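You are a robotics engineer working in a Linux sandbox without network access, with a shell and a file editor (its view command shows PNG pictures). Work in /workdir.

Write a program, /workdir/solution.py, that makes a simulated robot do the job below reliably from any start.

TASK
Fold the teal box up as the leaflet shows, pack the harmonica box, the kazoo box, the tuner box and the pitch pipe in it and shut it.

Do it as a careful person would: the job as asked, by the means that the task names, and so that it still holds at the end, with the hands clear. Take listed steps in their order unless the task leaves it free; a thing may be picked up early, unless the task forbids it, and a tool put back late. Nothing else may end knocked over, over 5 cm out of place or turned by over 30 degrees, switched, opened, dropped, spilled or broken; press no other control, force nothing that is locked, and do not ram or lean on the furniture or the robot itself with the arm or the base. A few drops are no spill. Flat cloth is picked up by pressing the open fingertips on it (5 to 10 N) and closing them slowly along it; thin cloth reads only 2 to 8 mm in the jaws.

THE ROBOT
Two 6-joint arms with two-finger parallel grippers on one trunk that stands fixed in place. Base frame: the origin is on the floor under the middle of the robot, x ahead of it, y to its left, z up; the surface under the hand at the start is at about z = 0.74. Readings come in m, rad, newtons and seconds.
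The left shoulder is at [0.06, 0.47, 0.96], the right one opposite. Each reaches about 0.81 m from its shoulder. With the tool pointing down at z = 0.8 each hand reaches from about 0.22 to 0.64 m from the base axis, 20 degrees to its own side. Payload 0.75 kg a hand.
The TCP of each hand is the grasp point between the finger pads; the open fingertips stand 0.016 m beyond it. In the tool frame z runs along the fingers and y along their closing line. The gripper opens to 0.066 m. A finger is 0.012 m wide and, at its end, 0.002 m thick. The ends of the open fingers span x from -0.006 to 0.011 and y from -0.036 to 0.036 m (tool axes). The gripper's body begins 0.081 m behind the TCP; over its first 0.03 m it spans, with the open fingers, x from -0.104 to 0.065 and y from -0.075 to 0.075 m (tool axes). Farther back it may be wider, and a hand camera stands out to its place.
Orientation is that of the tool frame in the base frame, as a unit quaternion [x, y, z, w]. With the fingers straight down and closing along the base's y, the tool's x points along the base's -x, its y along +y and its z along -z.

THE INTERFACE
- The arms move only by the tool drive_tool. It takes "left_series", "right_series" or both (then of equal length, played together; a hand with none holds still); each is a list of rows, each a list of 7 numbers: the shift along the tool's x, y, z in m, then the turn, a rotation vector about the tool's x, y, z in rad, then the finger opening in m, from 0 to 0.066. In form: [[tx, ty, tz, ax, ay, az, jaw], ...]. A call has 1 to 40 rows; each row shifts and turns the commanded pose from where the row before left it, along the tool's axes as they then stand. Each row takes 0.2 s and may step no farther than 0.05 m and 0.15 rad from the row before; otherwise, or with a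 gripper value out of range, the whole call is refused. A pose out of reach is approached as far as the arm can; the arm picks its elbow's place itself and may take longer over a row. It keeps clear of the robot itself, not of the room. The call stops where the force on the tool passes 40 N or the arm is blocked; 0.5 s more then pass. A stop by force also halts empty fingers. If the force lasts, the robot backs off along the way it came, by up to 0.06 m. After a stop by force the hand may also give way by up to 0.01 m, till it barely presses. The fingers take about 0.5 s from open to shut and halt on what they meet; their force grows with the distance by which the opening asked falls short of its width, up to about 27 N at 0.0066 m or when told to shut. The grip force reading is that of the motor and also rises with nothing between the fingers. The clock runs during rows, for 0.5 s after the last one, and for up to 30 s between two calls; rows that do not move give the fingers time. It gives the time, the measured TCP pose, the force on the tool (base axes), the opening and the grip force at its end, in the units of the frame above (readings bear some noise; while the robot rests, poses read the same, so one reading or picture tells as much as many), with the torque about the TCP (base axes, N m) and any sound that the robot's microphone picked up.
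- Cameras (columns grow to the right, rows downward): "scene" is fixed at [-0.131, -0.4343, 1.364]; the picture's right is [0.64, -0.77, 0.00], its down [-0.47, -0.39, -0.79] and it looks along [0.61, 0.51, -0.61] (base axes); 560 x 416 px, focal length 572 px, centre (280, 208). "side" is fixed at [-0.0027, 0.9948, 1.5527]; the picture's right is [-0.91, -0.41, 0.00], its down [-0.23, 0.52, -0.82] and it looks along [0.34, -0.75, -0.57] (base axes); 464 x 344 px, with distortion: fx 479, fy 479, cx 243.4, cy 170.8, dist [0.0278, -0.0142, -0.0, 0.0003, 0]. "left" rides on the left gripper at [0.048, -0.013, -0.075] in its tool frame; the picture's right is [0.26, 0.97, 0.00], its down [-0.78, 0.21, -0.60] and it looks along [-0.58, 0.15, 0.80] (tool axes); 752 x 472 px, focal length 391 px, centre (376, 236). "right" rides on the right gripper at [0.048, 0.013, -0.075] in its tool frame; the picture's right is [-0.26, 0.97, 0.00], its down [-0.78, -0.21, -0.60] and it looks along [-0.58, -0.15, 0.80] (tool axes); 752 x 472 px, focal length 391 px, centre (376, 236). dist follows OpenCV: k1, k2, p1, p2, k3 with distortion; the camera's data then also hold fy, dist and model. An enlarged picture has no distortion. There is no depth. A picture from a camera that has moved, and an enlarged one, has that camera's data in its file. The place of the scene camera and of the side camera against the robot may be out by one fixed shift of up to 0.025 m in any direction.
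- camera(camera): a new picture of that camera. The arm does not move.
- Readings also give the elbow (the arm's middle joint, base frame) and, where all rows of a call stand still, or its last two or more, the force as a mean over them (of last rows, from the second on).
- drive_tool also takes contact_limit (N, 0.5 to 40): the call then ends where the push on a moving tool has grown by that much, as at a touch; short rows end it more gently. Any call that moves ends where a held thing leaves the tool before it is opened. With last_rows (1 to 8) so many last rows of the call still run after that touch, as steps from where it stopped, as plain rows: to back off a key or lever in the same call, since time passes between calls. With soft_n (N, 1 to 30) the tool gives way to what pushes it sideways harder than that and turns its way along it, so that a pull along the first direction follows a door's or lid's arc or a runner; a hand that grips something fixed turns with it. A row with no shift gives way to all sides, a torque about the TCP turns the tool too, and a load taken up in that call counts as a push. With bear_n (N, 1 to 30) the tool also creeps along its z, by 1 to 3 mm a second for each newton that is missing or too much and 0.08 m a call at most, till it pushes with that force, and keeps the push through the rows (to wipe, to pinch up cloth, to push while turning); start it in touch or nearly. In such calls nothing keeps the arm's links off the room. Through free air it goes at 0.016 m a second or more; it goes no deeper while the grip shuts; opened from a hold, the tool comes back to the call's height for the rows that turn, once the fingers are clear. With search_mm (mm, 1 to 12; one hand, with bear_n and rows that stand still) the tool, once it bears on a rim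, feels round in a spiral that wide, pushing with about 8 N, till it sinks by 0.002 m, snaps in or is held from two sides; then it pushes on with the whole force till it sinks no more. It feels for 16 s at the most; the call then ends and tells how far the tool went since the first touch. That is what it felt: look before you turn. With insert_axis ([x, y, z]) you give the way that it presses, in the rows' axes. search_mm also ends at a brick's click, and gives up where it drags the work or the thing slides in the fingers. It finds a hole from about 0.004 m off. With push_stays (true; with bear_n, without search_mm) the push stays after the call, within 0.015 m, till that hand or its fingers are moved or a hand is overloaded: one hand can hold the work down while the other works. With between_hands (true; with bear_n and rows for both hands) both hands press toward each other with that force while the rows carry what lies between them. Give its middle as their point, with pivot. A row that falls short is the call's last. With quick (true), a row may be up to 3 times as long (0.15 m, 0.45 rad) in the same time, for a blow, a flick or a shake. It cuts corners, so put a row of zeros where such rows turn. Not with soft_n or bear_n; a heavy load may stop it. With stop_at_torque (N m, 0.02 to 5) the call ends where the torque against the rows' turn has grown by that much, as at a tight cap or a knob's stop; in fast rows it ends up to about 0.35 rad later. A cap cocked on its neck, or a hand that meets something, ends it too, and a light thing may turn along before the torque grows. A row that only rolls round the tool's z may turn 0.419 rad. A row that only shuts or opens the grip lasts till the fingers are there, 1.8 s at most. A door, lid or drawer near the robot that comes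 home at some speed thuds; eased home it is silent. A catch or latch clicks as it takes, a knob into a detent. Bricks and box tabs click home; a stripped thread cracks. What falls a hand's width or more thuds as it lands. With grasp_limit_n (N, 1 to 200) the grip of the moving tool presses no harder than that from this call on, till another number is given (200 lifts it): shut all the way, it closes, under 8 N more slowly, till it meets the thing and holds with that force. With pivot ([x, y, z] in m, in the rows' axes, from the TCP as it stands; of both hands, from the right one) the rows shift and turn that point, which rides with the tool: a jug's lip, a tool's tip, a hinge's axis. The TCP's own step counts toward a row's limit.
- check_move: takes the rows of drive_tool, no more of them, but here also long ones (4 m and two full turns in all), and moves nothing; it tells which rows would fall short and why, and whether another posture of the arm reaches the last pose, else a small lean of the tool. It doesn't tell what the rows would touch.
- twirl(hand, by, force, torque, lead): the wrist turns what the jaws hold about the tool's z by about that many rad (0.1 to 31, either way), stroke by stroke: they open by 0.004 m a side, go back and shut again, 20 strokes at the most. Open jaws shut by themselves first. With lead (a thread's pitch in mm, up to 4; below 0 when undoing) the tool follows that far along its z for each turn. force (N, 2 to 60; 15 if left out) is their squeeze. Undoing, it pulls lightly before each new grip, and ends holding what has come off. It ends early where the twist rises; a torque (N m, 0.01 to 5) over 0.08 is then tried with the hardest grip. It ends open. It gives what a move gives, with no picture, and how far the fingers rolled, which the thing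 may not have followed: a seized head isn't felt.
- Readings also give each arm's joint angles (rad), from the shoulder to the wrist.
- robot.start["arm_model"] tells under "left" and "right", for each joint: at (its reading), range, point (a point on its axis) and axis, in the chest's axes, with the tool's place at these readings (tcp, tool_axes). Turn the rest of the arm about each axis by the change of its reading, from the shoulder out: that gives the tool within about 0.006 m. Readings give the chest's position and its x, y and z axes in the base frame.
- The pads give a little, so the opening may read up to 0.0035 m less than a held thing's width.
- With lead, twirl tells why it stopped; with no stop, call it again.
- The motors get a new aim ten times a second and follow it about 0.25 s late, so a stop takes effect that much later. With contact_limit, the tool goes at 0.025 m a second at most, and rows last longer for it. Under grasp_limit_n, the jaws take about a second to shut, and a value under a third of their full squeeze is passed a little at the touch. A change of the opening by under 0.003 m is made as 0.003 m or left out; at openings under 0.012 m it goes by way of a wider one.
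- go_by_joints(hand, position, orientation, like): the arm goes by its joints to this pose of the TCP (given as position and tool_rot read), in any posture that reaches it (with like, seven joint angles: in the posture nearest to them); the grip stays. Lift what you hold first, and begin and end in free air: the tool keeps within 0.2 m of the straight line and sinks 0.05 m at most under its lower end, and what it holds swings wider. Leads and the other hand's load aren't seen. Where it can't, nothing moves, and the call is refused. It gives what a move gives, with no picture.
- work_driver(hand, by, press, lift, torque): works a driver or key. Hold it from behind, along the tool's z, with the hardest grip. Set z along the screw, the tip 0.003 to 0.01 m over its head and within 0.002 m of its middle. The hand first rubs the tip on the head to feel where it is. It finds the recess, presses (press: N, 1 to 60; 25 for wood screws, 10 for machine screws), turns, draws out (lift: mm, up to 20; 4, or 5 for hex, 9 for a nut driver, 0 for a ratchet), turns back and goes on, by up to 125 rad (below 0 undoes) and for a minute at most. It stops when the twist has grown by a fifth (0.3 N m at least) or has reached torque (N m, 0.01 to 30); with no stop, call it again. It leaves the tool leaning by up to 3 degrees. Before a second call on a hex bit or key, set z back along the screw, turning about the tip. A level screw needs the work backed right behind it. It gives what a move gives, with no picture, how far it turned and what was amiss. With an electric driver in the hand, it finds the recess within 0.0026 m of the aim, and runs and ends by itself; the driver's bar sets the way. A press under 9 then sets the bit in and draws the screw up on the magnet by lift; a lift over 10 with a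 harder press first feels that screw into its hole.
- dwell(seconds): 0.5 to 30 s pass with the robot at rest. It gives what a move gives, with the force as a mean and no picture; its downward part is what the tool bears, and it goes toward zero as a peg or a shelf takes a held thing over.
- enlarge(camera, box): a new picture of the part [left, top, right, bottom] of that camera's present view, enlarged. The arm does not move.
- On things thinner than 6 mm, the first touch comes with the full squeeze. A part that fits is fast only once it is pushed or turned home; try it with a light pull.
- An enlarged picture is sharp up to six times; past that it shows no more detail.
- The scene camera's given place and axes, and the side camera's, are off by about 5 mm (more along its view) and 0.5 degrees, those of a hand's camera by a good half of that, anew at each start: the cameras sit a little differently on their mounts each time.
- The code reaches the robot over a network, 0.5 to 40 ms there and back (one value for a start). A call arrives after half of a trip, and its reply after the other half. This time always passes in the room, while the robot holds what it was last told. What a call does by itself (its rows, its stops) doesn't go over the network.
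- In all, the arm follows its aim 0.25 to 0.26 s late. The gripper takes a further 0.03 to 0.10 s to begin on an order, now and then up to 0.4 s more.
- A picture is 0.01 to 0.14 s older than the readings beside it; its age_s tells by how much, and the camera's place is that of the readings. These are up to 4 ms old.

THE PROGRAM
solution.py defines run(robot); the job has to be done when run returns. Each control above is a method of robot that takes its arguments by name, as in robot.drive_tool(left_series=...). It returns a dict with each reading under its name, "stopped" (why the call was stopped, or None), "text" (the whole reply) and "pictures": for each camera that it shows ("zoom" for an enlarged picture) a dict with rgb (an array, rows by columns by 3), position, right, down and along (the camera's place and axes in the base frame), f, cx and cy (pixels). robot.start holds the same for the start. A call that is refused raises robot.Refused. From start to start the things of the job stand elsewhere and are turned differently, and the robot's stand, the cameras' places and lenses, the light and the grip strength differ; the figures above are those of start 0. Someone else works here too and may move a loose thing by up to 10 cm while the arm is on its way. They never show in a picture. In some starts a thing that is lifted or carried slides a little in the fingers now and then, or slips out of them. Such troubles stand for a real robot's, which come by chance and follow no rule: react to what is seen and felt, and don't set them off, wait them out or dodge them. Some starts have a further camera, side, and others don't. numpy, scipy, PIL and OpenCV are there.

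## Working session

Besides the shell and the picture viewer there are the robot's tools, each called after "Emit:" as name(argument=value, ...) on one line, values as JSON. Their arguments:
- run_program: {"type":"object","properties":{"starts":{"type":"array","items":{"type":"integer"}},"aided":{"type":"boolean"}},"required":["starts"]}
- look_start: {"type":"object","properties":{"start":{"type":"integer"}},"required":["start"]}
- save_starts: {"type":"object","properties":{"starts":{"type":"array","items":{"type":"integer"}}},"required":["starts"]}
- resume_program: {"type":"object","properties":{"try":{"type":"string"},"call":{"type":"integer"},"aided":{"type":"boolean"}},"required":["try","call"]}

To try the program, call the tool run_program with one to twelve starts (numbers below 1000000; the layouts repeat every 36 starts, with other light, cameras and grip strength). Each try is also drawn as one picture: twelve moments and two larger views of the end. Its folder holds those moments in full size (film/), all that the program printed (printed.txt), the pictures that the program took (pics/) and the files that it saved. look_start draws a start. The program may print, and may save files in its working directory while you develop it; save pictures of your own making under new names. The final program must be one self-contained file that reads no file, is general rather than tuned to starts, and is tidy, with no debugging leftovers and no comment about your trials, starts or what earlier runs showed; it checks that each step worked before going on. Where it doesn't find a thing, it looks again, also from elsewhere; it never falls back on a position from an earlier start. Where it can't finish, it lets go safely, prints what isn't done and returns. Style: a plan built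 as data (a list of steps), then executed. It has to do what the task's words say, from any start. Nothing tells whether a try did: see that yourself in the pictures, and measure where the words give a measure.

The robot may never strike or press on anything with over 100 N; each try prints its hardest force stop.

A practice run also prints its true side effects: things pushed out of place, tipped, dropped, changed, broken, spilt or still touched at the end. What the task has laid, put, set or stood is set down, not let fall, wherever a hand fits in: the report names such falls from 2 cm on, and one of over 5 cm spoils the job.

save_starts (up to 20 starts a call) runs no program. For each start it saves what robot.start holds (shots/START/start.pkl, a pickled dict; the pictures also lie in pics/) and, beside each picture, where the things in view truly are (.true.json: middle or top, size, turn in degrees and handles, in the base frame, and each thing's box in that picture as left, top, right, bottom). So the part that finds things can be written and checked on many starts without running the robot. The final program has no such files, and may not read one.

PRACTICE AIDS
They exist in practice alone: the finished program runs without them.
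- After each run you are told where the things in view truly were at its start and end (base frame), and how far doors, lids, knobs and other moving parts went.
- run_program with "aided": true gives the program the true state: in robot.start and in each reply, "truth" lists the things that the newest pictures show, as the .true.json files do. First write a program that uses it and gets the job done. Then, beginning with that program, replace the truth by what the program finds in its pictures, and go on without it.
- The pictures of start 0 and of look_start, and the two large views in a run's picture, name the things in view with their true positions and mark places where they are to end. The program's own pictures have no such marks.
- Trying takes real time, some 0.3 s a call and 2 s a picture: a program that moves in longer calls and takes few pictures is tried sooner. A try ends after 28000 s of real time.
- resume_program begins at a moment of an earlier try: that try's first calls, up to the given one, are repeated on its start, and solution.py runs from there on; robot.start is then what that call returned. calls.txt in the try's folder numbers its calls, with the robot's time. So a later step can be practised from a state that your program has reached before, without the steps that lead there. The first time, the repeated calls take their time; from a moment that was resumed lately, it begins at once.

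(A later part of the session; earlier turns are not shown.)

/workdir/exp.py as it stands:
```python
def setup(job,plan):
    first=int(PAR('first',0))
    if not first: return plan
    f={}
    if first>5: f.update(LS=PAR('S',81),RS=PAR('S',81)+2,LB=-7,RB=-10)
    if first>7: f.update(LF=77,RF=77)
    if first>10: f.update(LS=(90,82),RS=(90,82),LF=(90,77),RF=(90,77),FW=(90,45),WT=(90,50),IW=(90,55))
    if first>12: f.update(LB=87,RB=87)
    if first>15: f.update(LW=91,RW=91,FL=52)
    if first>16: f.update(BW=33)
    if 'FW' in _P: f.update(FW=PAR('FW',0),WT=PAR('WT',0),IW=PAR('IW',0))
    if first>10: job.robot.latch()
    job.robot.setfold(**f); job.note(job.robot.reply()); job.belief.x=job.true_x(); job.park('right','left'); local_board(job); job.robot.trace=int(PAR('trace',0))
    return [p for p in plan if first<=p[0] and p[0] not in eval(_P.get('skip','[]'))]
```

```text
truly, at the start (base frame, m): teal box middle [0.501, 0.277, 0.741], turned 28.0 degrees; harmonica box middle [0.498, -0.054, 0.759], turned 106.0 degrees; teal box inside top [0.5, 0.279, 0.743], turned 28.0 degrees; kazoo box middle [0.428, -0.076, 0.759], turned 109.0 degrees; tuner box middle [0.57, -0.032, 0.759], turned 103.0 degrees; pitch pipe middle [0.355, -0.099, 0.757], turned 107.0 degrees; goods board middle [0.46, -0.066, 0.744], turned 107.0 degrees; teal box left side middle [0.395, 0.22, 0.741], turned to 0.0 degrees (shut 90.0, open 0.0); teal box left front ear middle [0.443, 0.13, 0.741], turned to -0.0 degrees (shut 90.0, open 0.0); teal box left back ear middle [0.347, 0.308, 0.741], turned to 0.0 degrees (shut 90.0, open 0.0); teal box left lid wing middle [0.309, 0.4, 0.741], turned to 0.0 degrees (shut 90.0, open 0.0); teal box front wall middle [0.549, 0.188, 0.741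], turned to -0.0 degrees (shut 90.0, open 0.0); teal box back wall middle [0.453, 0.366, 0.741], turned to -0.0 degrees (shut 90.0, open 0.0); teal box wall top middle [0.562, 0.164, 0.741], turned to -0.0 degrees (shut 90.0, open 0.0); teal box inner wall middle [0.574, 0.141, 0.741], turned to -0.0 degrees (shut 90.0, open 0.0); teal box lid middle [0.408, 0.45, 0.741], turned to 0.0 degrees (shut 90.0, open 0.0)
truly, at the end (base frame, m): teal box middle [0.448, 0.118, 0.741], turned -1.0 degrees; harmonica box middle [0.498, -0.054, 0.759], turned 106.0 degrees; teal box inside top [0.448, 0.12, 0.743], turned -1.0 degrees; kazoo box middle [0.428, -0.076, 0.759], turned 109.0 degrees; tuner box middle [0.57, -0.032, 0.759], turned 103.0 degrees; pitch pipe middle [0.355, -0.099, 0.757], turned 107.0 degrees; teal box left lid wing middle [0.359, 0.319, 0.76], turned to 90.3 degrees (shut 90.0, open 0.0); teal box lid flap middle [0.452, 0.405, 0.742], turned to 0.4 degrees (shut 90.0, open 0.0); teal box lid middle [0.451, 0.314, 0.741], turned to -0.0 degrees (shut 90.0, open 0.0); goods board middle [0.46, -0.066, 0.744], turned 107.0 degrees; teal box left back ear middle [0.379, 0.195, 0.766], turned to 83.6 degrees (shut 90.0, open 0.0); teal box back wall middle [0.449, 0.219, 0.741], turned to 0.0 degrees (shut 90.0, open 0.0); recorder foot joint middle [0.38, 0.68, 0.762], turned -90.0 degrees; teal box right lid wing middle [0.552, 0.316, 0.757], turned to 60.6 degrees (shut 90.0, open 0.0); teal box left front ear middle [0.379, 0.046, 0.766], turned to 89.6 degrees (shut 90.0, open 0.0); teal box left side middle [0.351, 0.12, 0.766], turned to 89.5 degrees (shut 90.0, open 0.0)
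truly, parts that move: teal box left side turns from 90 (shut) to 0 (open) degrees: 0 at the start, 0 to 147.2 on the way, 89.5 at the end; teal box left front ear turns from 90 (shut) to 0 (open) degrees: -0 at the start, -21.5 to 147.3 on the way, 89.6 at the end; teal box left back ear turns from 90 (shut) to 0 (open) degrees: 0 at the start, -21.7 to 162.8 on the way, 83.6 at the end; teal box left lid wing turns from 90 (shut) to 0 (open) degrees: 0 at the start, 0 to 167.8 on the way, 90.3 at the end; teal box front wall turns from 90 (shut) to 0 (open) degrees: -0 at the start, -4.9 to 93.6 on the way, 89.4 at the end; teal box back wall turns from 90 (shut) to 0 (open) degrees: -0 at the start, -1 to 0.7 on the way, 0 at the end; teal box wall top turns from 90 (shut) to 0 (open) degrees: -0 at the start, -0.1 to 97.6 on the way, 92.7 at the end; teal box inner wall turns from 90 (shut) to 0 (open) degrees: -0 at the start, -1.2 to 108.4 on the way, 86.4 at the end

start 16: the program ran to its end; ended at 140 s after 158 calls; force stops 0; side effects: none; picture: runs/048_start16/film.png
truly, at the start (base frame, m): teal box middle [0.358, 0.197, 0.741], turned 19.0 degrees; harmonica box middle [0.4, -0.103, 0.759], turned -79.0 degrees; teal box inside top [0.357, 0.199, 0.743], turned 19.0 degrees; kazoo box middle [0.471, -0.086, 0.759], turned -76.0 degrees; tuner box middle [0.327, -0.119, 0.759], turned -82.0 degrees; pitch pipe middle [0.546, -0.069, 0.757], turned -77.0 degrees; goods board middle [0.439, -0.094, 0.744], turned -77.0 degrees; teal box inner wall middle [0.409, 0.051, 0.741], turned to -0.0 degrees (shut 90.0, open 0.0); teal box left front ear middle [0.278, 0.061, 0.741], turned to -0.0 degrees (shut 90.0, open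 0.0); teal box wall top middle [0.4, 0.076, 0.741], turned to -0.0 degrees (shut 90.0, open 0.0); teal box front wall middle [0.391, 0.102, 0.741], turned to -0.0 degrees (shut 90.0, open 0.0); teal box left side middle [0.244, 0.157, 0.741], turned to 0.0 degrees (shut 90.0, open 0.0); teal box back wall middle [0.324, 0.292, 0.741], turned to -0.0 degrees (shut 90.0, open 0.0); teal box left back ear middle [0.211, 0.252, 0.741], turned to 0.0 degrees (shut 90.0, open 0.0); teal box right side middle [0.471, 0.237, 0.741], turned to 0.0 degrees (shut 90.0, open 0.0); teal box right front ear middle [0.505, 0.141, 0.741], turned to -0.0 degrees (shut 90.0, open 0.0)
truly, at the end (base frame, m): teal box middle [0.358, 0.197, 0.741], turned 19.0 degrees; harmonica box middle [0.4, -0.103, 0.759], turned -79.0 degrees; teal box inside top [0.357, 0.199, 0.743], turned 19.0 degrees; kazoo box middle [0.471, -0.086, 0.759], turned -76.0 degrees; tuner box middle [0.327, -0.119, 0.759], turned -82.0 degrees; pitch pipe middle [0.546, -0.069, 0.757], turned -77.0 degrees; teal box left side middle [0.244, 0.157, 0.741], turned to 0.0 degrees (shut 90.0, open 0.0); teal box left front ear middle [0.278, 0.061, 0.741], turned to -0.0 degrees (shut 90.0, open 0.0); teal box left back ear middle [0.211, 0.252, 0.741], turned to 0.0 degrees (shut 90.0, open 0.0); teal box front wall middle [0.391, 0.102, 0.741], turned to -0.0 degrees (shut 90.0, open 0.0); teal box back wall middle [0.324, 0.292, 0.741], turned to -0.0 degrees (shut 90.0, open 0.0); teal box wall top middle [0.4, 0.076, 0.741], turned to -0.0 degrees (shut 90.0, open 0.0); teal box inner wall middle [0.409, 0.051, 0.741], turned to -0.0 degrees (shut 90.0, open 0.0); teal box left lid wing middle [0.188, 0.349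, 0.741], turned to 0.0 degrees (shut 90.0, open 0.0); teal box lid middle [0.293, 0.383, 0.741], turned to -0.0 degrees (shut 90.0, open 0.0); teal box right side middle [0.471, 0.237, 0.741], turned to 0.0 degrees (shut 90.0, open 0.0)
truly, parts that move: teal box inner wall turns from 90 (shut) to 0 (open) degrees: -0 at the start, -0 to -0 on the way, -0 at the end; teal box left front ear turns from 90 (shut) to 0 (open) degrees: -0 at the start, -0 to -0 on the way, -0 at the end; teal box wall top turns from 90 (shut) to 0 (open) degrees: -0 at the start, -0 to -0 on the way, -0 at the end; teal box front wall turns from 90 (shut) to 0 (open) degrees: -0 at the start, -0 to -0 on the way, -0 at the end; teal box left side turns from 90 (shut) to 0 (open) degrees: 0 at the start, 0 to 0 on the way, 0 at the end; teal box back wall turns from 90 (shut) to 0 (open) degrees: -0 at the start, -0 to -0 on the way, -0 at the end; teal box left back ear turns from 90 (shut) to 0 (open) degrees: 0 at the start, 0 to 0 on the way, 0 at the end; teal box right side turns from 90 (shut) to 0 (open) degrees: 0 at the start, 0 to 0 on the way, 0 at the end
The left hand cannot go to its parking place: it found no way there; nothing moved
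The left hand cannot go to its parking place: it found no way there; nothing moved
The left hand cannot go to its parking place: it found no way there; nothing moved

start 17: the program ran to its end; ended at 164 s after 178 calls; force stops 0; side effects: none; picture: runs/048_start17/film.png
truly, at the start (base frame, m): teal box middle [0.37, 0.276, 0.741], turned -1.0 degrees; harmonica box middle [0.385, -0.05, 0.759], turned -116.0 degrees; teal box inside top [0.37, 0.278, 0.743], turned -1.0 degrees; kazoo box middle [0.452, -0.08, 0.759], turned -113.0 degrees; tuner box middle [0.317, -0.019, 0.759], turned -119.0 degrees; pitch pipe middle [0.522, -0.111, 0.757], turned -114.0 degrees; teal box right side middle [0.491, 0.275, 0.741], turned to 0.0 degrees (shut 90.0, open 0.0); teal box right back ear middle [0.492, 0.375, 0.741], turned to 0.0 degrees (shut 90.0, open 0.0); goods board middle [0.422, -0.066, 0.744], turned -114.0 degrees; teal box back wall middle [0.371, 0.377, 0.741], turned to -0.0 degrees (shut 90.0, open 0.0); teal box right lid wing middle [0.482, 0.474, 0.741], turned to 0.0 degrees (shut 90.0, open 0.0); teal box right front ear middle [0.49, 0.172, 0.741], turned to -0.0 degrees (shut 90.0, open 0.0); teal box front wall middle [0.369, 0.175, 0.741], turned to -0.0 degrees (shut 90.0, open 0.0); teal box lid middle [0.372, 0.472, 0.741], turned to 0.0 degrees (shut 90.0, open 0.0); teal box wall top middle [0.369, 0.148, 0.741], turned to -0.0 degrees (shut 90.0, open 0.0); teal box left side middle [0.249, 0.277, 0.741], turned to 0.0 degrees (shut 90.0, open 0.0)
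truly, at the end (base frame, m): teal box middle [0.37, 0.276, 0.741], turned -1.0 degrees; harmonica box middle [0.385, -0.05, 0.759], turned -116.0 degrees; teal box inside top [0.37, 0.278, 0.743], turned -1.0 degrees; kazoo box middle [0.452, -0.08, 0.759], turned -113.0 degrees; tuner box middle [0.317, -0.019, 0.759], turned -119.0 degrees; pitch pipe middle [0.522, -0.111, 0.757], turned -114.0 degrees; teal box left back ear middle [0.251, 0.378, 0.741], turned to 0.0 degrees (shut 90.0, open 0.0); teal box left lid wing middle [0.262, 0.477, 0.741], turned to 0.0 degrees (shut 90.0, open 0.0); teal box back wall middle [0.371, 0.377, 0.741], turned to -0.0 degrees (shut 90.0, open 0.0); teal box lid middle [0.372, 0.472, 0.741], turned to 0.0 degrees (shut 90.0, open 0.0); teal box left side middle [0.249, 0.277, 0.741], turned to 0.0 degrees (shut 90.0, open 0.0); teal box lid flap middle [0.373, 0.563, 0.741], turned to 0.0 degrees (shut 90.0, open 0.0); goods board middle [0.422, -0.066, 0.744], turned -114.0 degrees; teal box right lid wing middle [0.482, 0.474, 0.741], turned to 0.0 degrees (shut 90.0, open 0.0); teal box right back ear middle [0.492, 0.375, 0.741], turned to 0.0 degrees (shut 90.0, open 0.0); teal box right side middle [0.491, 0.275, 0.741], turned to 0.0 degrees (shut 90.0, open 0.0)
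truly, parts that move: teal box right side turns from 90 (shut) to 0 (open) degrees: 0 at the start, 0 to 0 on the way, 0 at the end; teal box right back ear turns from 90 (shut) to 0 (open) degrees: 0 at the start, 0 to 0 on the way, 0 at the end; teal box back wall turns from 90 (shut) to 0 (open) degrees: -0 at the start, -0 to -0 on the way, -0 at the end; teal box right lid wing turns from 90 (shut) to 0 (open) degrees: 0 at the start, 0 to 0 on the way, 0 at the end; teal box right front ear turns from 90 (shut) to 0 (open) degrees: -0 at the start, -0 to -0 on the way, -0 at the end; teal box front wall turns from 90 (shut) to 0 (open) degrees: -0 at the start, -0 to -0 on the way, -0 at the end; teal box lid turns from 90 (shut) to 0 (open) degrees: 0 at the start, 0 to 0 on the way, 0 at the end; teal box wall top turns from 90 (shut) to 0 (open) degrees: -0 at the start, -0 to -0 on the way, -0 at the end
```

```bash
cd /workdir; wc -l core.py see.py job.py dev.py exp.py lsim.py; ls runs | tail -20
```

```text
   264 core.py
   344 see.py
  1142 job.py
    94 dev.py
    14 exp.py
   214 lsim.py
  2072 total
045_start1
045_start3
045_start4
046_start1
047_start0
047_start1
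047_start3
047_start4
048_start1
048_start12
048_start13
048_start16
048_start17
048_start3
048_start4
048_start5
048_start6
048_start7
048_start8
048_start9
```

```bash
cd /workdir; for s in 1 3 4 5 6 7 8 9 12 13 16 17; do echo "== $s"; grep -n "TROUBLE\|FAILED\|cannot" runs/048_start$s/log.txt | cut -c1-250; done
```

```text
== 1
191:1166 TROUBLE pack:1673 Failed('the harmonica box does not get into the box')
235:1320 TROUBLE pack:1668 Failed('the box is not where it was')
274:1477 TROUBLE shut_lid:1502 | inspect:803 Failed('cannot make out the lid')
280:1502 TROUBLE inspect:803 Failed('cannot make out the box')
286:1524 TROUBLE inspect:803 Failed('cannot make out the box')
292:1546 TROUBLE inspect:803 Failed('cannot make out the box')
293:FAILED run:1838 | carry_out:1739 Failed(Failed('cannot make out the box'))
== 3
191:1219 TROUBLE pack:1668 Failed('the box is not where it was')
199:1272 TROUBLE pack:1668 Failed('the box is not where it was')
207:1323 TROUBLE pack:1668 Failed('the box is not where it was')
274:1544 TROUBLE shut_lid:1424 | inspect:803 Failed('cannot make out the back wall and lid')
298:1654 TROUBLE shut_lid:1502 | inspect:803 Failed('cannot make out the lid')
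304:1678 TROUBLE inspect:803 Failed('cannot make out the box')
310:1701 TROUBLE inspect:803 Failed('cannot make out the box')
311:FAILED run:1838 | carry_out:1739 Failed(Failed('cannot make out the box'))
== 4
== 5
== 6
== 7
72:408 TROUBLE swing_ear:1155 | inspect:803 Failed('cannot make out the left front ear and left side')
== 8
== 9
== 12
23:87 TROUBLE raise_side:1123 | crease:1110 | stroke:1035 | stand:1025 | move:1003 | move:227 | play:214 Unreachable("left hand would fall short: row 4, 5 (row 4: the arm would meet the robot's body; short by 0.004 m and 0.017 rad; no clear posture r
27:111 TROUBLE raise_side:1123 | crease:1110 | stroke:1035 | stand:1025 | move:1003 | move:227 | play:214 Unreachable("left hand would fall short: row 5 (row 5: the arm would meet the robot's body; short by 0.004 m and 0.017 rad; no clear posture rea
31:136 TROUBLE raise_side:1123 | crease:1110 | stroke:1035 | stand:1025 | move:1003 | move:227 | play:214 Unreachable("left hand would fall short: row 4, 5 (row 4: the arm would meet the robot's body; short by 0.004 m and 0.017 rad; no clear posture 
35:160 TROUBLE raise_side:1123 | crease:1110 | stroke:1035 | stand:1025 | move:1003 | move:227 | play:214 Unreachable("left hand would fall short: row 5 (row 5: the arm would meet the robot's body; short by 0.004 m and 0.017 rad; no clear posture rea
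36:FAILED run:1838 | carry_out:1739 Failed(Unreachable("left hand would fall short: row 5 (row 5: the arm would meet the robot's body; short by 0.004 m and 0.017 rad; no clear posture reaches the last pose from here; it does with the tool turned by [
== 13
145:939 TROUBLE box 430,121,-4 tilt1 RW=78 fold_wing:1131 | crease:1112 | lay:1081 | move:1003 | move:227 | play:214 Unreachable("left hand would fall short: row 12, 13 (row 12: the arm can't take that pose from this posture; short by 0.009 m and 0.0
148:965 TROUBLE box 439,119,-3 RW=79 fold_wing:1131 | crease:1112 | lay:1081 | move:1003 | move:227 | play:214 Unreachable("left hand would fall short: row 12, 13 (row 12: the arm can't take that pose from this posture; short by 0.008 m and 0.052 rad
151:992 TROUBLE RW=70 fold_wing:1131 | crease:1112 | lay:1081 | move:1003 | move:227 | play:214 Unreachable("left hand would fall short: row 12, 13 (row 12: the arm can't take that pose from this posture; short by 0.007 m and 0.035 rad; another postu
154:1017 TROUBLE box 449,118,-2 RW=77 fold_wing:1131 | crease:1112 | lay:1081 | move:1003 | move:227 | play:214 Unreachable("left hand would fall short: row 12, 13 (row 12: the arm can't take that pose from this posture; short by 0.006 m and 0.035 ra
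155:FAILED run:1838 | carry_out:1739 Failed(Unreachable("left hand would fall short: row 12, 13 (row 12: the arm can't take that pose from this posture; short by 0.006 m and 0.035 rad; another posture of the arm reaches the last pose)"))
== 16
23:83 TROUBLE raise_side:1123 | crease:1110 | stroke:1035 | stand:1024 | settle:264 | play:214 Unreachable("left hand would fall short: row 1 (row 1: the arm would meet the robot's body; short by 0.003 m and 0.0 rad; no clear posture reaches the last
27:106 TROUBLE raise_side:1123 | crease:1110 | stroke:1035 | stand:1025 | move:1003 | move:227 | play:214 Unreachable("left hand would fall short: row 1, 2, 3, 4, 5 (row 1: the arm would meet the robot's body; short by 0.003 m and 0.0 rad; no clear p
31:124 TROUBLE raise_side:1123 | crease:1110 | stroke:1035 | stand:1025 | move:1003 | move:227 | play:214 Unreachable("left hand would fall short: row 2, 3, 4, 5 (row 2: the arm would meet the robot's body; short by 0.004 m and 0.0 rad; no clear post
35:140 TROUBLE raise_side:1123 | crease:1110 | stroke:1035 | stand:1025 | move:1003 | move:227 | play:214 Unreachable("left hand would fall short: row 1, 2, 3, 4, 5 (row 1: the arm would meet the robot's body; short by 0.005 m and 0.017 rad; no clear
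36:FAILED run:1838 | carry_out:1739 Failed(Unreachable("left hand would fall short: row 1, 2, 3, 4, 5 (row 1: the arm would meet the robot's body; short by 0.005 m and 0.017 rad; no clear posture reaches the last pose from here; it does with the tool
== 17
23:87 TROUBLE raise_side:1123 | crease:1110 | stroke:1035 | stand:1025 | move:1003 | move:227 | play:214 Unreachable("left hand would fall short: row 3, 4 (row 3: the arm would meet the robot's body; short by 0.003 m and 0.0 rad; no clear posture rea
27:110 TROUBLE raise_side:1123 | crease:1110 | stroke:1035 | stand:1025 | move:1003 | move:227 | play:214 Unreachable("left hand would fall short: row 3, 4, 5 (row 3: the arm would meet the robot's body; short by 0.003 m and 0.017 rad; no clear postu
31:132 TROUBLE raise_side:1123 | crease:1110 | stroke:1035 | stand:1025 | move:1003 | move:227 | play:214 Unreachable("left hand would fall short: row 3, 4, 5 (row 3: the arm would meet the robot's body; short by 0.003 m and 0.017 rad; no clear postu
35:156 TROUBLE raise_side:1123 | crease:1110 | stroke:1035 | stand:1025 | move:1003 | move:227 | play:214 Unreachable("left hand would fall short: row 2, 3, 5 (row 2: the arm would meet the robot's body; short by 0.004 m and 0.0 rad; no clear posture
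36:FAILED run:1838 | carry_out:1739 Failed(Unreachable("left hand would fall short: row 2, 3, 5 (row 2: the arm would meet the robot's body; short by 0.004 m and 0.0 rad; no clear posture reaches the last pose from here; it does with the tool turned 
```

```bash
cd /workdir; cat core.py
```

```text
import re

import numpy as np
from scipy.spatial.transform import Rotation as Rot

HANDS = ('left', 'right')
UP = np.array([0.0, 0.0, 1.0])
DOWN = np.diag([-1.0, 1.0, -1.0])
OPEN = 0.066
JOINTS = [0, 1, 3, 4, 5, 6]


def turn(v):
    v = np.asarray(v, float)
    a = np.sqrt(v @ v)
    if a < 1e-12:
        return np.eye(3)
    x, y, z = v / a
    K = np.array([[0, -z, y], [z, 0, -x], [-y, x, 0]])
    return np.eye(3) + np.sin(a) * K + (1 - np.cos(a)) * K @ K


def turn_of(R):
    return Rot.from_matrix(R).as_rotvec()


def unit(v):
    v = np.asarray(v, float)
    return v / np.linalg.norm(v)


def Rx(deg):
    return turn([np.radians(deg), 0, 0])


def Ry(deg):
    return turn([0, np.radians(deg), 0])


def Rz(deg):
    return turn([0, 0, np.radians(deg)])


def halves(row):
    shift, spin = np.array(row[:3]) / 2, np.array(row[3:6]) / 2
    return [[float(x) for x in np.r_[t, spin, row[6]]] for t in (shift, turn(spin).T @ shift)]


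class Unreachable(Exception):
    pass


class Arm:
    """Kinematics of one arm, and the aims that bring it to a pose in spite of its friction."""
    GIVE = np.array([6.5, 3.6, 4.2, 15, 15, 50]) / 1000
    MAX_REACH = 0.596

    def __init__(self, name, start):
        model, chest = start['arm_model'][name], np.array(start['chest position'])
        self.name = name
        self.q0 = np.array(model['at'])[JOINTS]
        self.points = np.array(model['point'])[JOINTS] + chest
        self.axes = np.array([unit(model['axis'][j]) for j in JOINTS])
        self.limits = np.array(model['range'])[JOINTS]
        self.p0 = np.array(model['tcp']) + chest
        self.R0 = Rot.from_matrix(np.array(model['tool_axes']).T).as_matrix()
        self.shoulder = self.points[1]
        elbow = self.chain(np.array([0, self.limits[1, 1] - 0.04, 0, 0, 0, 0]))[3][2] - self.shoulder
        self.lowest_elbow = np.array([np.hypot(*elbow[:2]), elbow[2]])
        self.forearm = np.linalg.norm(self.points[4] - self.points[2])
        self.offset = np.zeros(6)
        self.q = self.q0.copy()
        self.goal = self.q0.copy()
        self.aim = self.fk(self.q0)
        self.sense = np.zeros(6)
        self.trim = np.zeros(6)
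        self.push = np.zeros(3)
        self.jaw = self.jaw_sent = OPEN
        self.lost = False

    def chain(self, q):
        R, t, axes, points = np.eye(3), np.zeros(3), [], []
        for axis, point, angle in zip(self.axes, self.points, q - self.q0):
            axes.append(R @ axis)
            points.append(R @ point + t)
            r = turn(axis * angle)
            t, R = t + R @ (point - r @ point), R @ r
        return R @ self.p0 + t, R @ self.R0, np.array(axes), np.array(points)

    def fk(self, q):
        return self.chain(q)[:2]

    def jacobian(self, q):
        p, R, axes, points = self.chain(q)
        return p, R, np.vstack([np.cross(axes, p - points).T, axes.T])

    def ik(self, p, R, q):
        if np.linalg.norm(p - 0.2 * R[:, 2] - self.shoulder) > self.MAX_REACH:
            raise Unreachable('%s arm: too far' % self.name)
        q = np.array(q, float)
        for _ in range(60):
            p1, R1, J = self.jacobian(q)
            e = np.r_[p - p1, turn_of(R @ R1.T)]
            if np.abs(e).max() < 2e-5:
                if (q < self.limits[:, 0] + 0.04).any() or (q > self.limits[:, 1] - 0.04).any():
                    raise Unreachable('%s arm: joint at its end %s' % (self.name, q.round(2)))
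                return q
            d = np.linalg.solve(J.T @ J + 1e-6 * np.eye(6), J.T @ e)
            q += d * min(1, 0.3 / np.abs(d).max())
        raise Unreachable('%s arm: no posture' % self.name)

    def slack(self, wrist):
        """How much farther than this point the wrist could go."""
        d = wrist - self.shoulder
        d, elbow = np.array([np.hypot(*d[:2]), d[2]]), self.lowest_elbow
        far = self.MAX_REACH - np.hypot(*d)
        return min(far, self.forearm - np.hypot(*(d - elbow))) if d[1] * elbow[0] < elbow[1] * d[0] else far

    def posture(self, p, R):
        """Joint angles for a pose, elbow up and wrist unflipped."""
        d = (p - 0.2 * R[:, 2] - self.shoulder)[:2]
        heading = np.arctan2(d[1], d[0])
        seed = np.array([heading, 0.4, 1.2, 0, 1.5, 0])
        twist = Rot.from_matrix(self.fk(seed)[1].T @ R).as_quat()
        seed[5] = (2 * np.arctan2(twist[2], twist[3]) * np.sign(self.axes[5] @ self.R0[:, 2]) + np.pi) % (2 * np.pi) - np.pi
        return self.ik(p, R, seed) - self.offset

    def pose(self):
        return self.fk(self.q + self.offset)

    def target(self):
        return self.fk(self.goal + self.offset)

    def lag(self, q):
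        """Middle and half width of the band in which each joint comes to rest beside its aim."""
        p, R, axes, points = self.chain(q)
        masses = [(0.8, 0.3 * points[1] + 0.7 * points[2]), (0.9, points[3]), (0.7, p - 0.11 * R[:, 2])]
        load = sum(9.81 * m * np.linalg.norm((c - self.shoulder)[:2]) for m, c in masses)
        half = 0.00205 * load
        return np.array([0, 0.004 + half, 0.008, 0, 0, 0]), np.array([0.002, half, 0.008, 0.003, 0.004, 0.0035])

    def row(self, q, jaw, push):
        """The row that takes the joints on to q while the tool pushes with the force push."""
        self.sense = np.clip(self.sense + (q - self.goal) / 0.002, -1, 1)
        self.goal, self.jaw, self.push = q, jaw, push
        middle, half = self.lag(q)
        torque = self.jacobian(q)[2][:3].T @ push
        sense = self.sense.copy()
        sense[1:3] += (np.sign(torque) - sense)[1:3] * np.clip(-push[2] / 8, 0, 1)
        aim = q - middle + half * sense + self.trim + self.GIVE * torque
        (p0, R0), (p1, R1) = self.aim, self.fk(aim)
        self.aim = p1, R1
        if abs(jaw - self.jaw_sent) >= 0.003 or jaw in (0, OPEN):
            self.jaw_sent = jaw
        return [float(x) for x in np.r_[R0.T @ (p1 - p0), turn_of(R0.T @ R1), self.jaw_sent]]


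class Rig:
    def __init__(self, robot):
        self.robot = robot
        self.arm = {h: Arm(h, robot.start) for h in HANDS}
        self.note(robot.start)

    def note(self, reply):
        if 'clock' in reply:
            self.last = reply
            for h, arm in self.arm.items():
                arm.q = np.array(reply[h + '_joint angles'])[JOINTS]
        return reply

    def sync(self, hand, q=None):
        """Go by the joints, which also makes the commanded pose known again."""
        arm = self.arm[hand]
        q = arm.q if q is None else q
        p, R = arm.fk(q)
        self.note(self.robot.go_by_joints(hand=hand, position=p.tolist(), orientation=Rot.from_matrix(R).as_quat().tolist(),
                                          like=np.insert(q, 2, 0.0).tolist()))
        arm.aim, arm.goal, arm.trim, arm.push, arm.lost = (p, R), arm.q.copy(), np.zeros(6), np.zeros(3), False

    def path(self, hand, marks, step=0.025):
        """Joint rows through marks, each (position, rotation, jaw, push); None keeps a value."""
        arm = self.arm[hand]
        (p0, R0), jaw0, push0, q, rows = arm.target(), arm.jaw, arm.push, arm.goal, []
        for mark in marks:
            mark = tuple(mark) + (None,) * (5 - len(mark))
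            p, R, jaw, push, pace = (a if m is None else m for m, a in zip(mark, (p0, R0, jaw0, push0, step)))
            p, push, w = np.asarray(p, float), np.asarray(push, float), turn_of(R @ R0.T)
            n = max(1, int(np.ceil(max(np.linalg.norm(p - p0) / pace, np.linalg.norm(w) / min(0.1 if pace < 0.03 else 0.14, pace * 10),
                                       np.linalg.norm(push - push0) / 6))))
            for u in np.arange(1, n + 1) / n:
                q = arm.ik(p0 + (p - p0) * u, turn(w * u) @ R0, q + arm.offset) - arm.offset
                rows.append((q, jaw0 + (jaw - jaw0) * u, push0 + (push - push0) * u))
            p0, R0, jaw0, push0 = p, R, jaw, push
        return rows

    def play(self, paths, holding=False, **options):
        """Send rows to the hands; gives the reason if they were stopped."""
        n = max(len(rows) for rows in paths.values())
        done = 0
        while done < n:
            before = {h: dict(vars(self.arm[h])) for h in paths}
            series, sent = {h + '_series': [] for h in paths}, []
            while done < n and len(sent) < 39:
                rows = {h: self.arm[h].row(*way[min(done, len(way) - 1)]) for h, way in paths.items()}
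                long = any(np.linalg.norm(r[:3]) > 0.049 or np.linalg.norm(r[3:6]) > 0.149 for r in rows.values())
                for h, r in rows.items():
                    series[h + '_series'] += halves(r) if long else [r]
                done += 1
                sent += [done] * (1 + long)
            verdict = self.robot.check_move(**series)['text']
            if 'short' in verdict:
                for h in paths:
                    vars(self.arm[h]).update(before[h])
                raise Unreachable(verdict)
            stopped = self.note(self.robot.drive_tool(**series, **options))['stopped']
            if stopped:
                for h in paths:
                    arm = self.arm[h]
                    arm.aim = arm.fk(arm.q - arm.lag(arm.q)[0])
                    arm.goal, arm.trim, arm.push, arm.lost = arm.q.copy(), np.zeros(6), np.zeros(3), True
                row = re.search(r'in row (\d+)', stopped)
                if holding or 'held thing' not in stopped or not row:
                    return stopped
                done = sent[int(row.group(1)) - 1]

    def move(self, hand, *marks, step=0.025, **options):
        return self.play({hand: self.path(hand, marks, step)}, **options)

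    def travel(self, hand, mark, slower=1, **options):
        """Go through free air, joint by joint, to a mark."""
        arm = self.arm[hand]
        if arm.lost:
            self.sync(hand)
        q0, q1 = arm.goal, arm.posture(*mark[:2])
        way = [arm.fk(q0 + (q1 - q0) * u) for u in np.linspace(0, 1, 11)]
        n = 1 + int(10 * max(max(np.linalg.norm(b[0] - a[0]) / 0.035, np.linalg.norm(turn_of(b[1] @ a[1].T)) / 0.11)
                             for a, b in zip(way, way[1:])))
        n = max(n, 1 + int(np.abs(q1 - q0)[1:3].max() / 0.06)) * slower
        floor, rows = min(way[0][0][2], way[-1][0][2]), []
        for u in np.arange(1, n + 1) / n:
            q = q0 + (q1 - q0) * u
            p, R = arm.fk(q)
            rows.append((arm.ik(np.r_[p[:2], floor], R, q) if p[2] < floor - 0.001 else q, mark[2], np.zeros(3)))
        return self.play({hand: rows}, **options)

    def both(self, left, right, step=0.025):
        return self.play({'left': self.path('left', left, step), 'right': self.path('right', right, step)})

    def settle(self, hand, tolerance=0.0012, tries=4):
        """Trim the aim till the free hand stands where it was sent."""
        arm = self.arm[hand]
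        goal = arm.goal.copy()
        for _ in range(tries):
            miss = arm.target()[0] - arm.pose()[0]
            if np.linalg.norm(miss) < tolerance:
                break
            d = goal - arm.q
            d[:3] = np.linalg.solve(arm.jacobian(arm.q)[2][:3, :3], miss)
            d[3:] = 0
            middle, half = arm.lag(goal)
            onward = np.where(np.abs(d) > 0.0012, np.sign(d), arm.sense)
            arm.trim = np.clip(arm.trim + np.where(onward * arm.sense > 0, 0.9, 0.6) * d, -0.02, 0.02)
            arm.sense = onward
            self.play({hand: [(goal, arm.jaw, arm.push)]})
```

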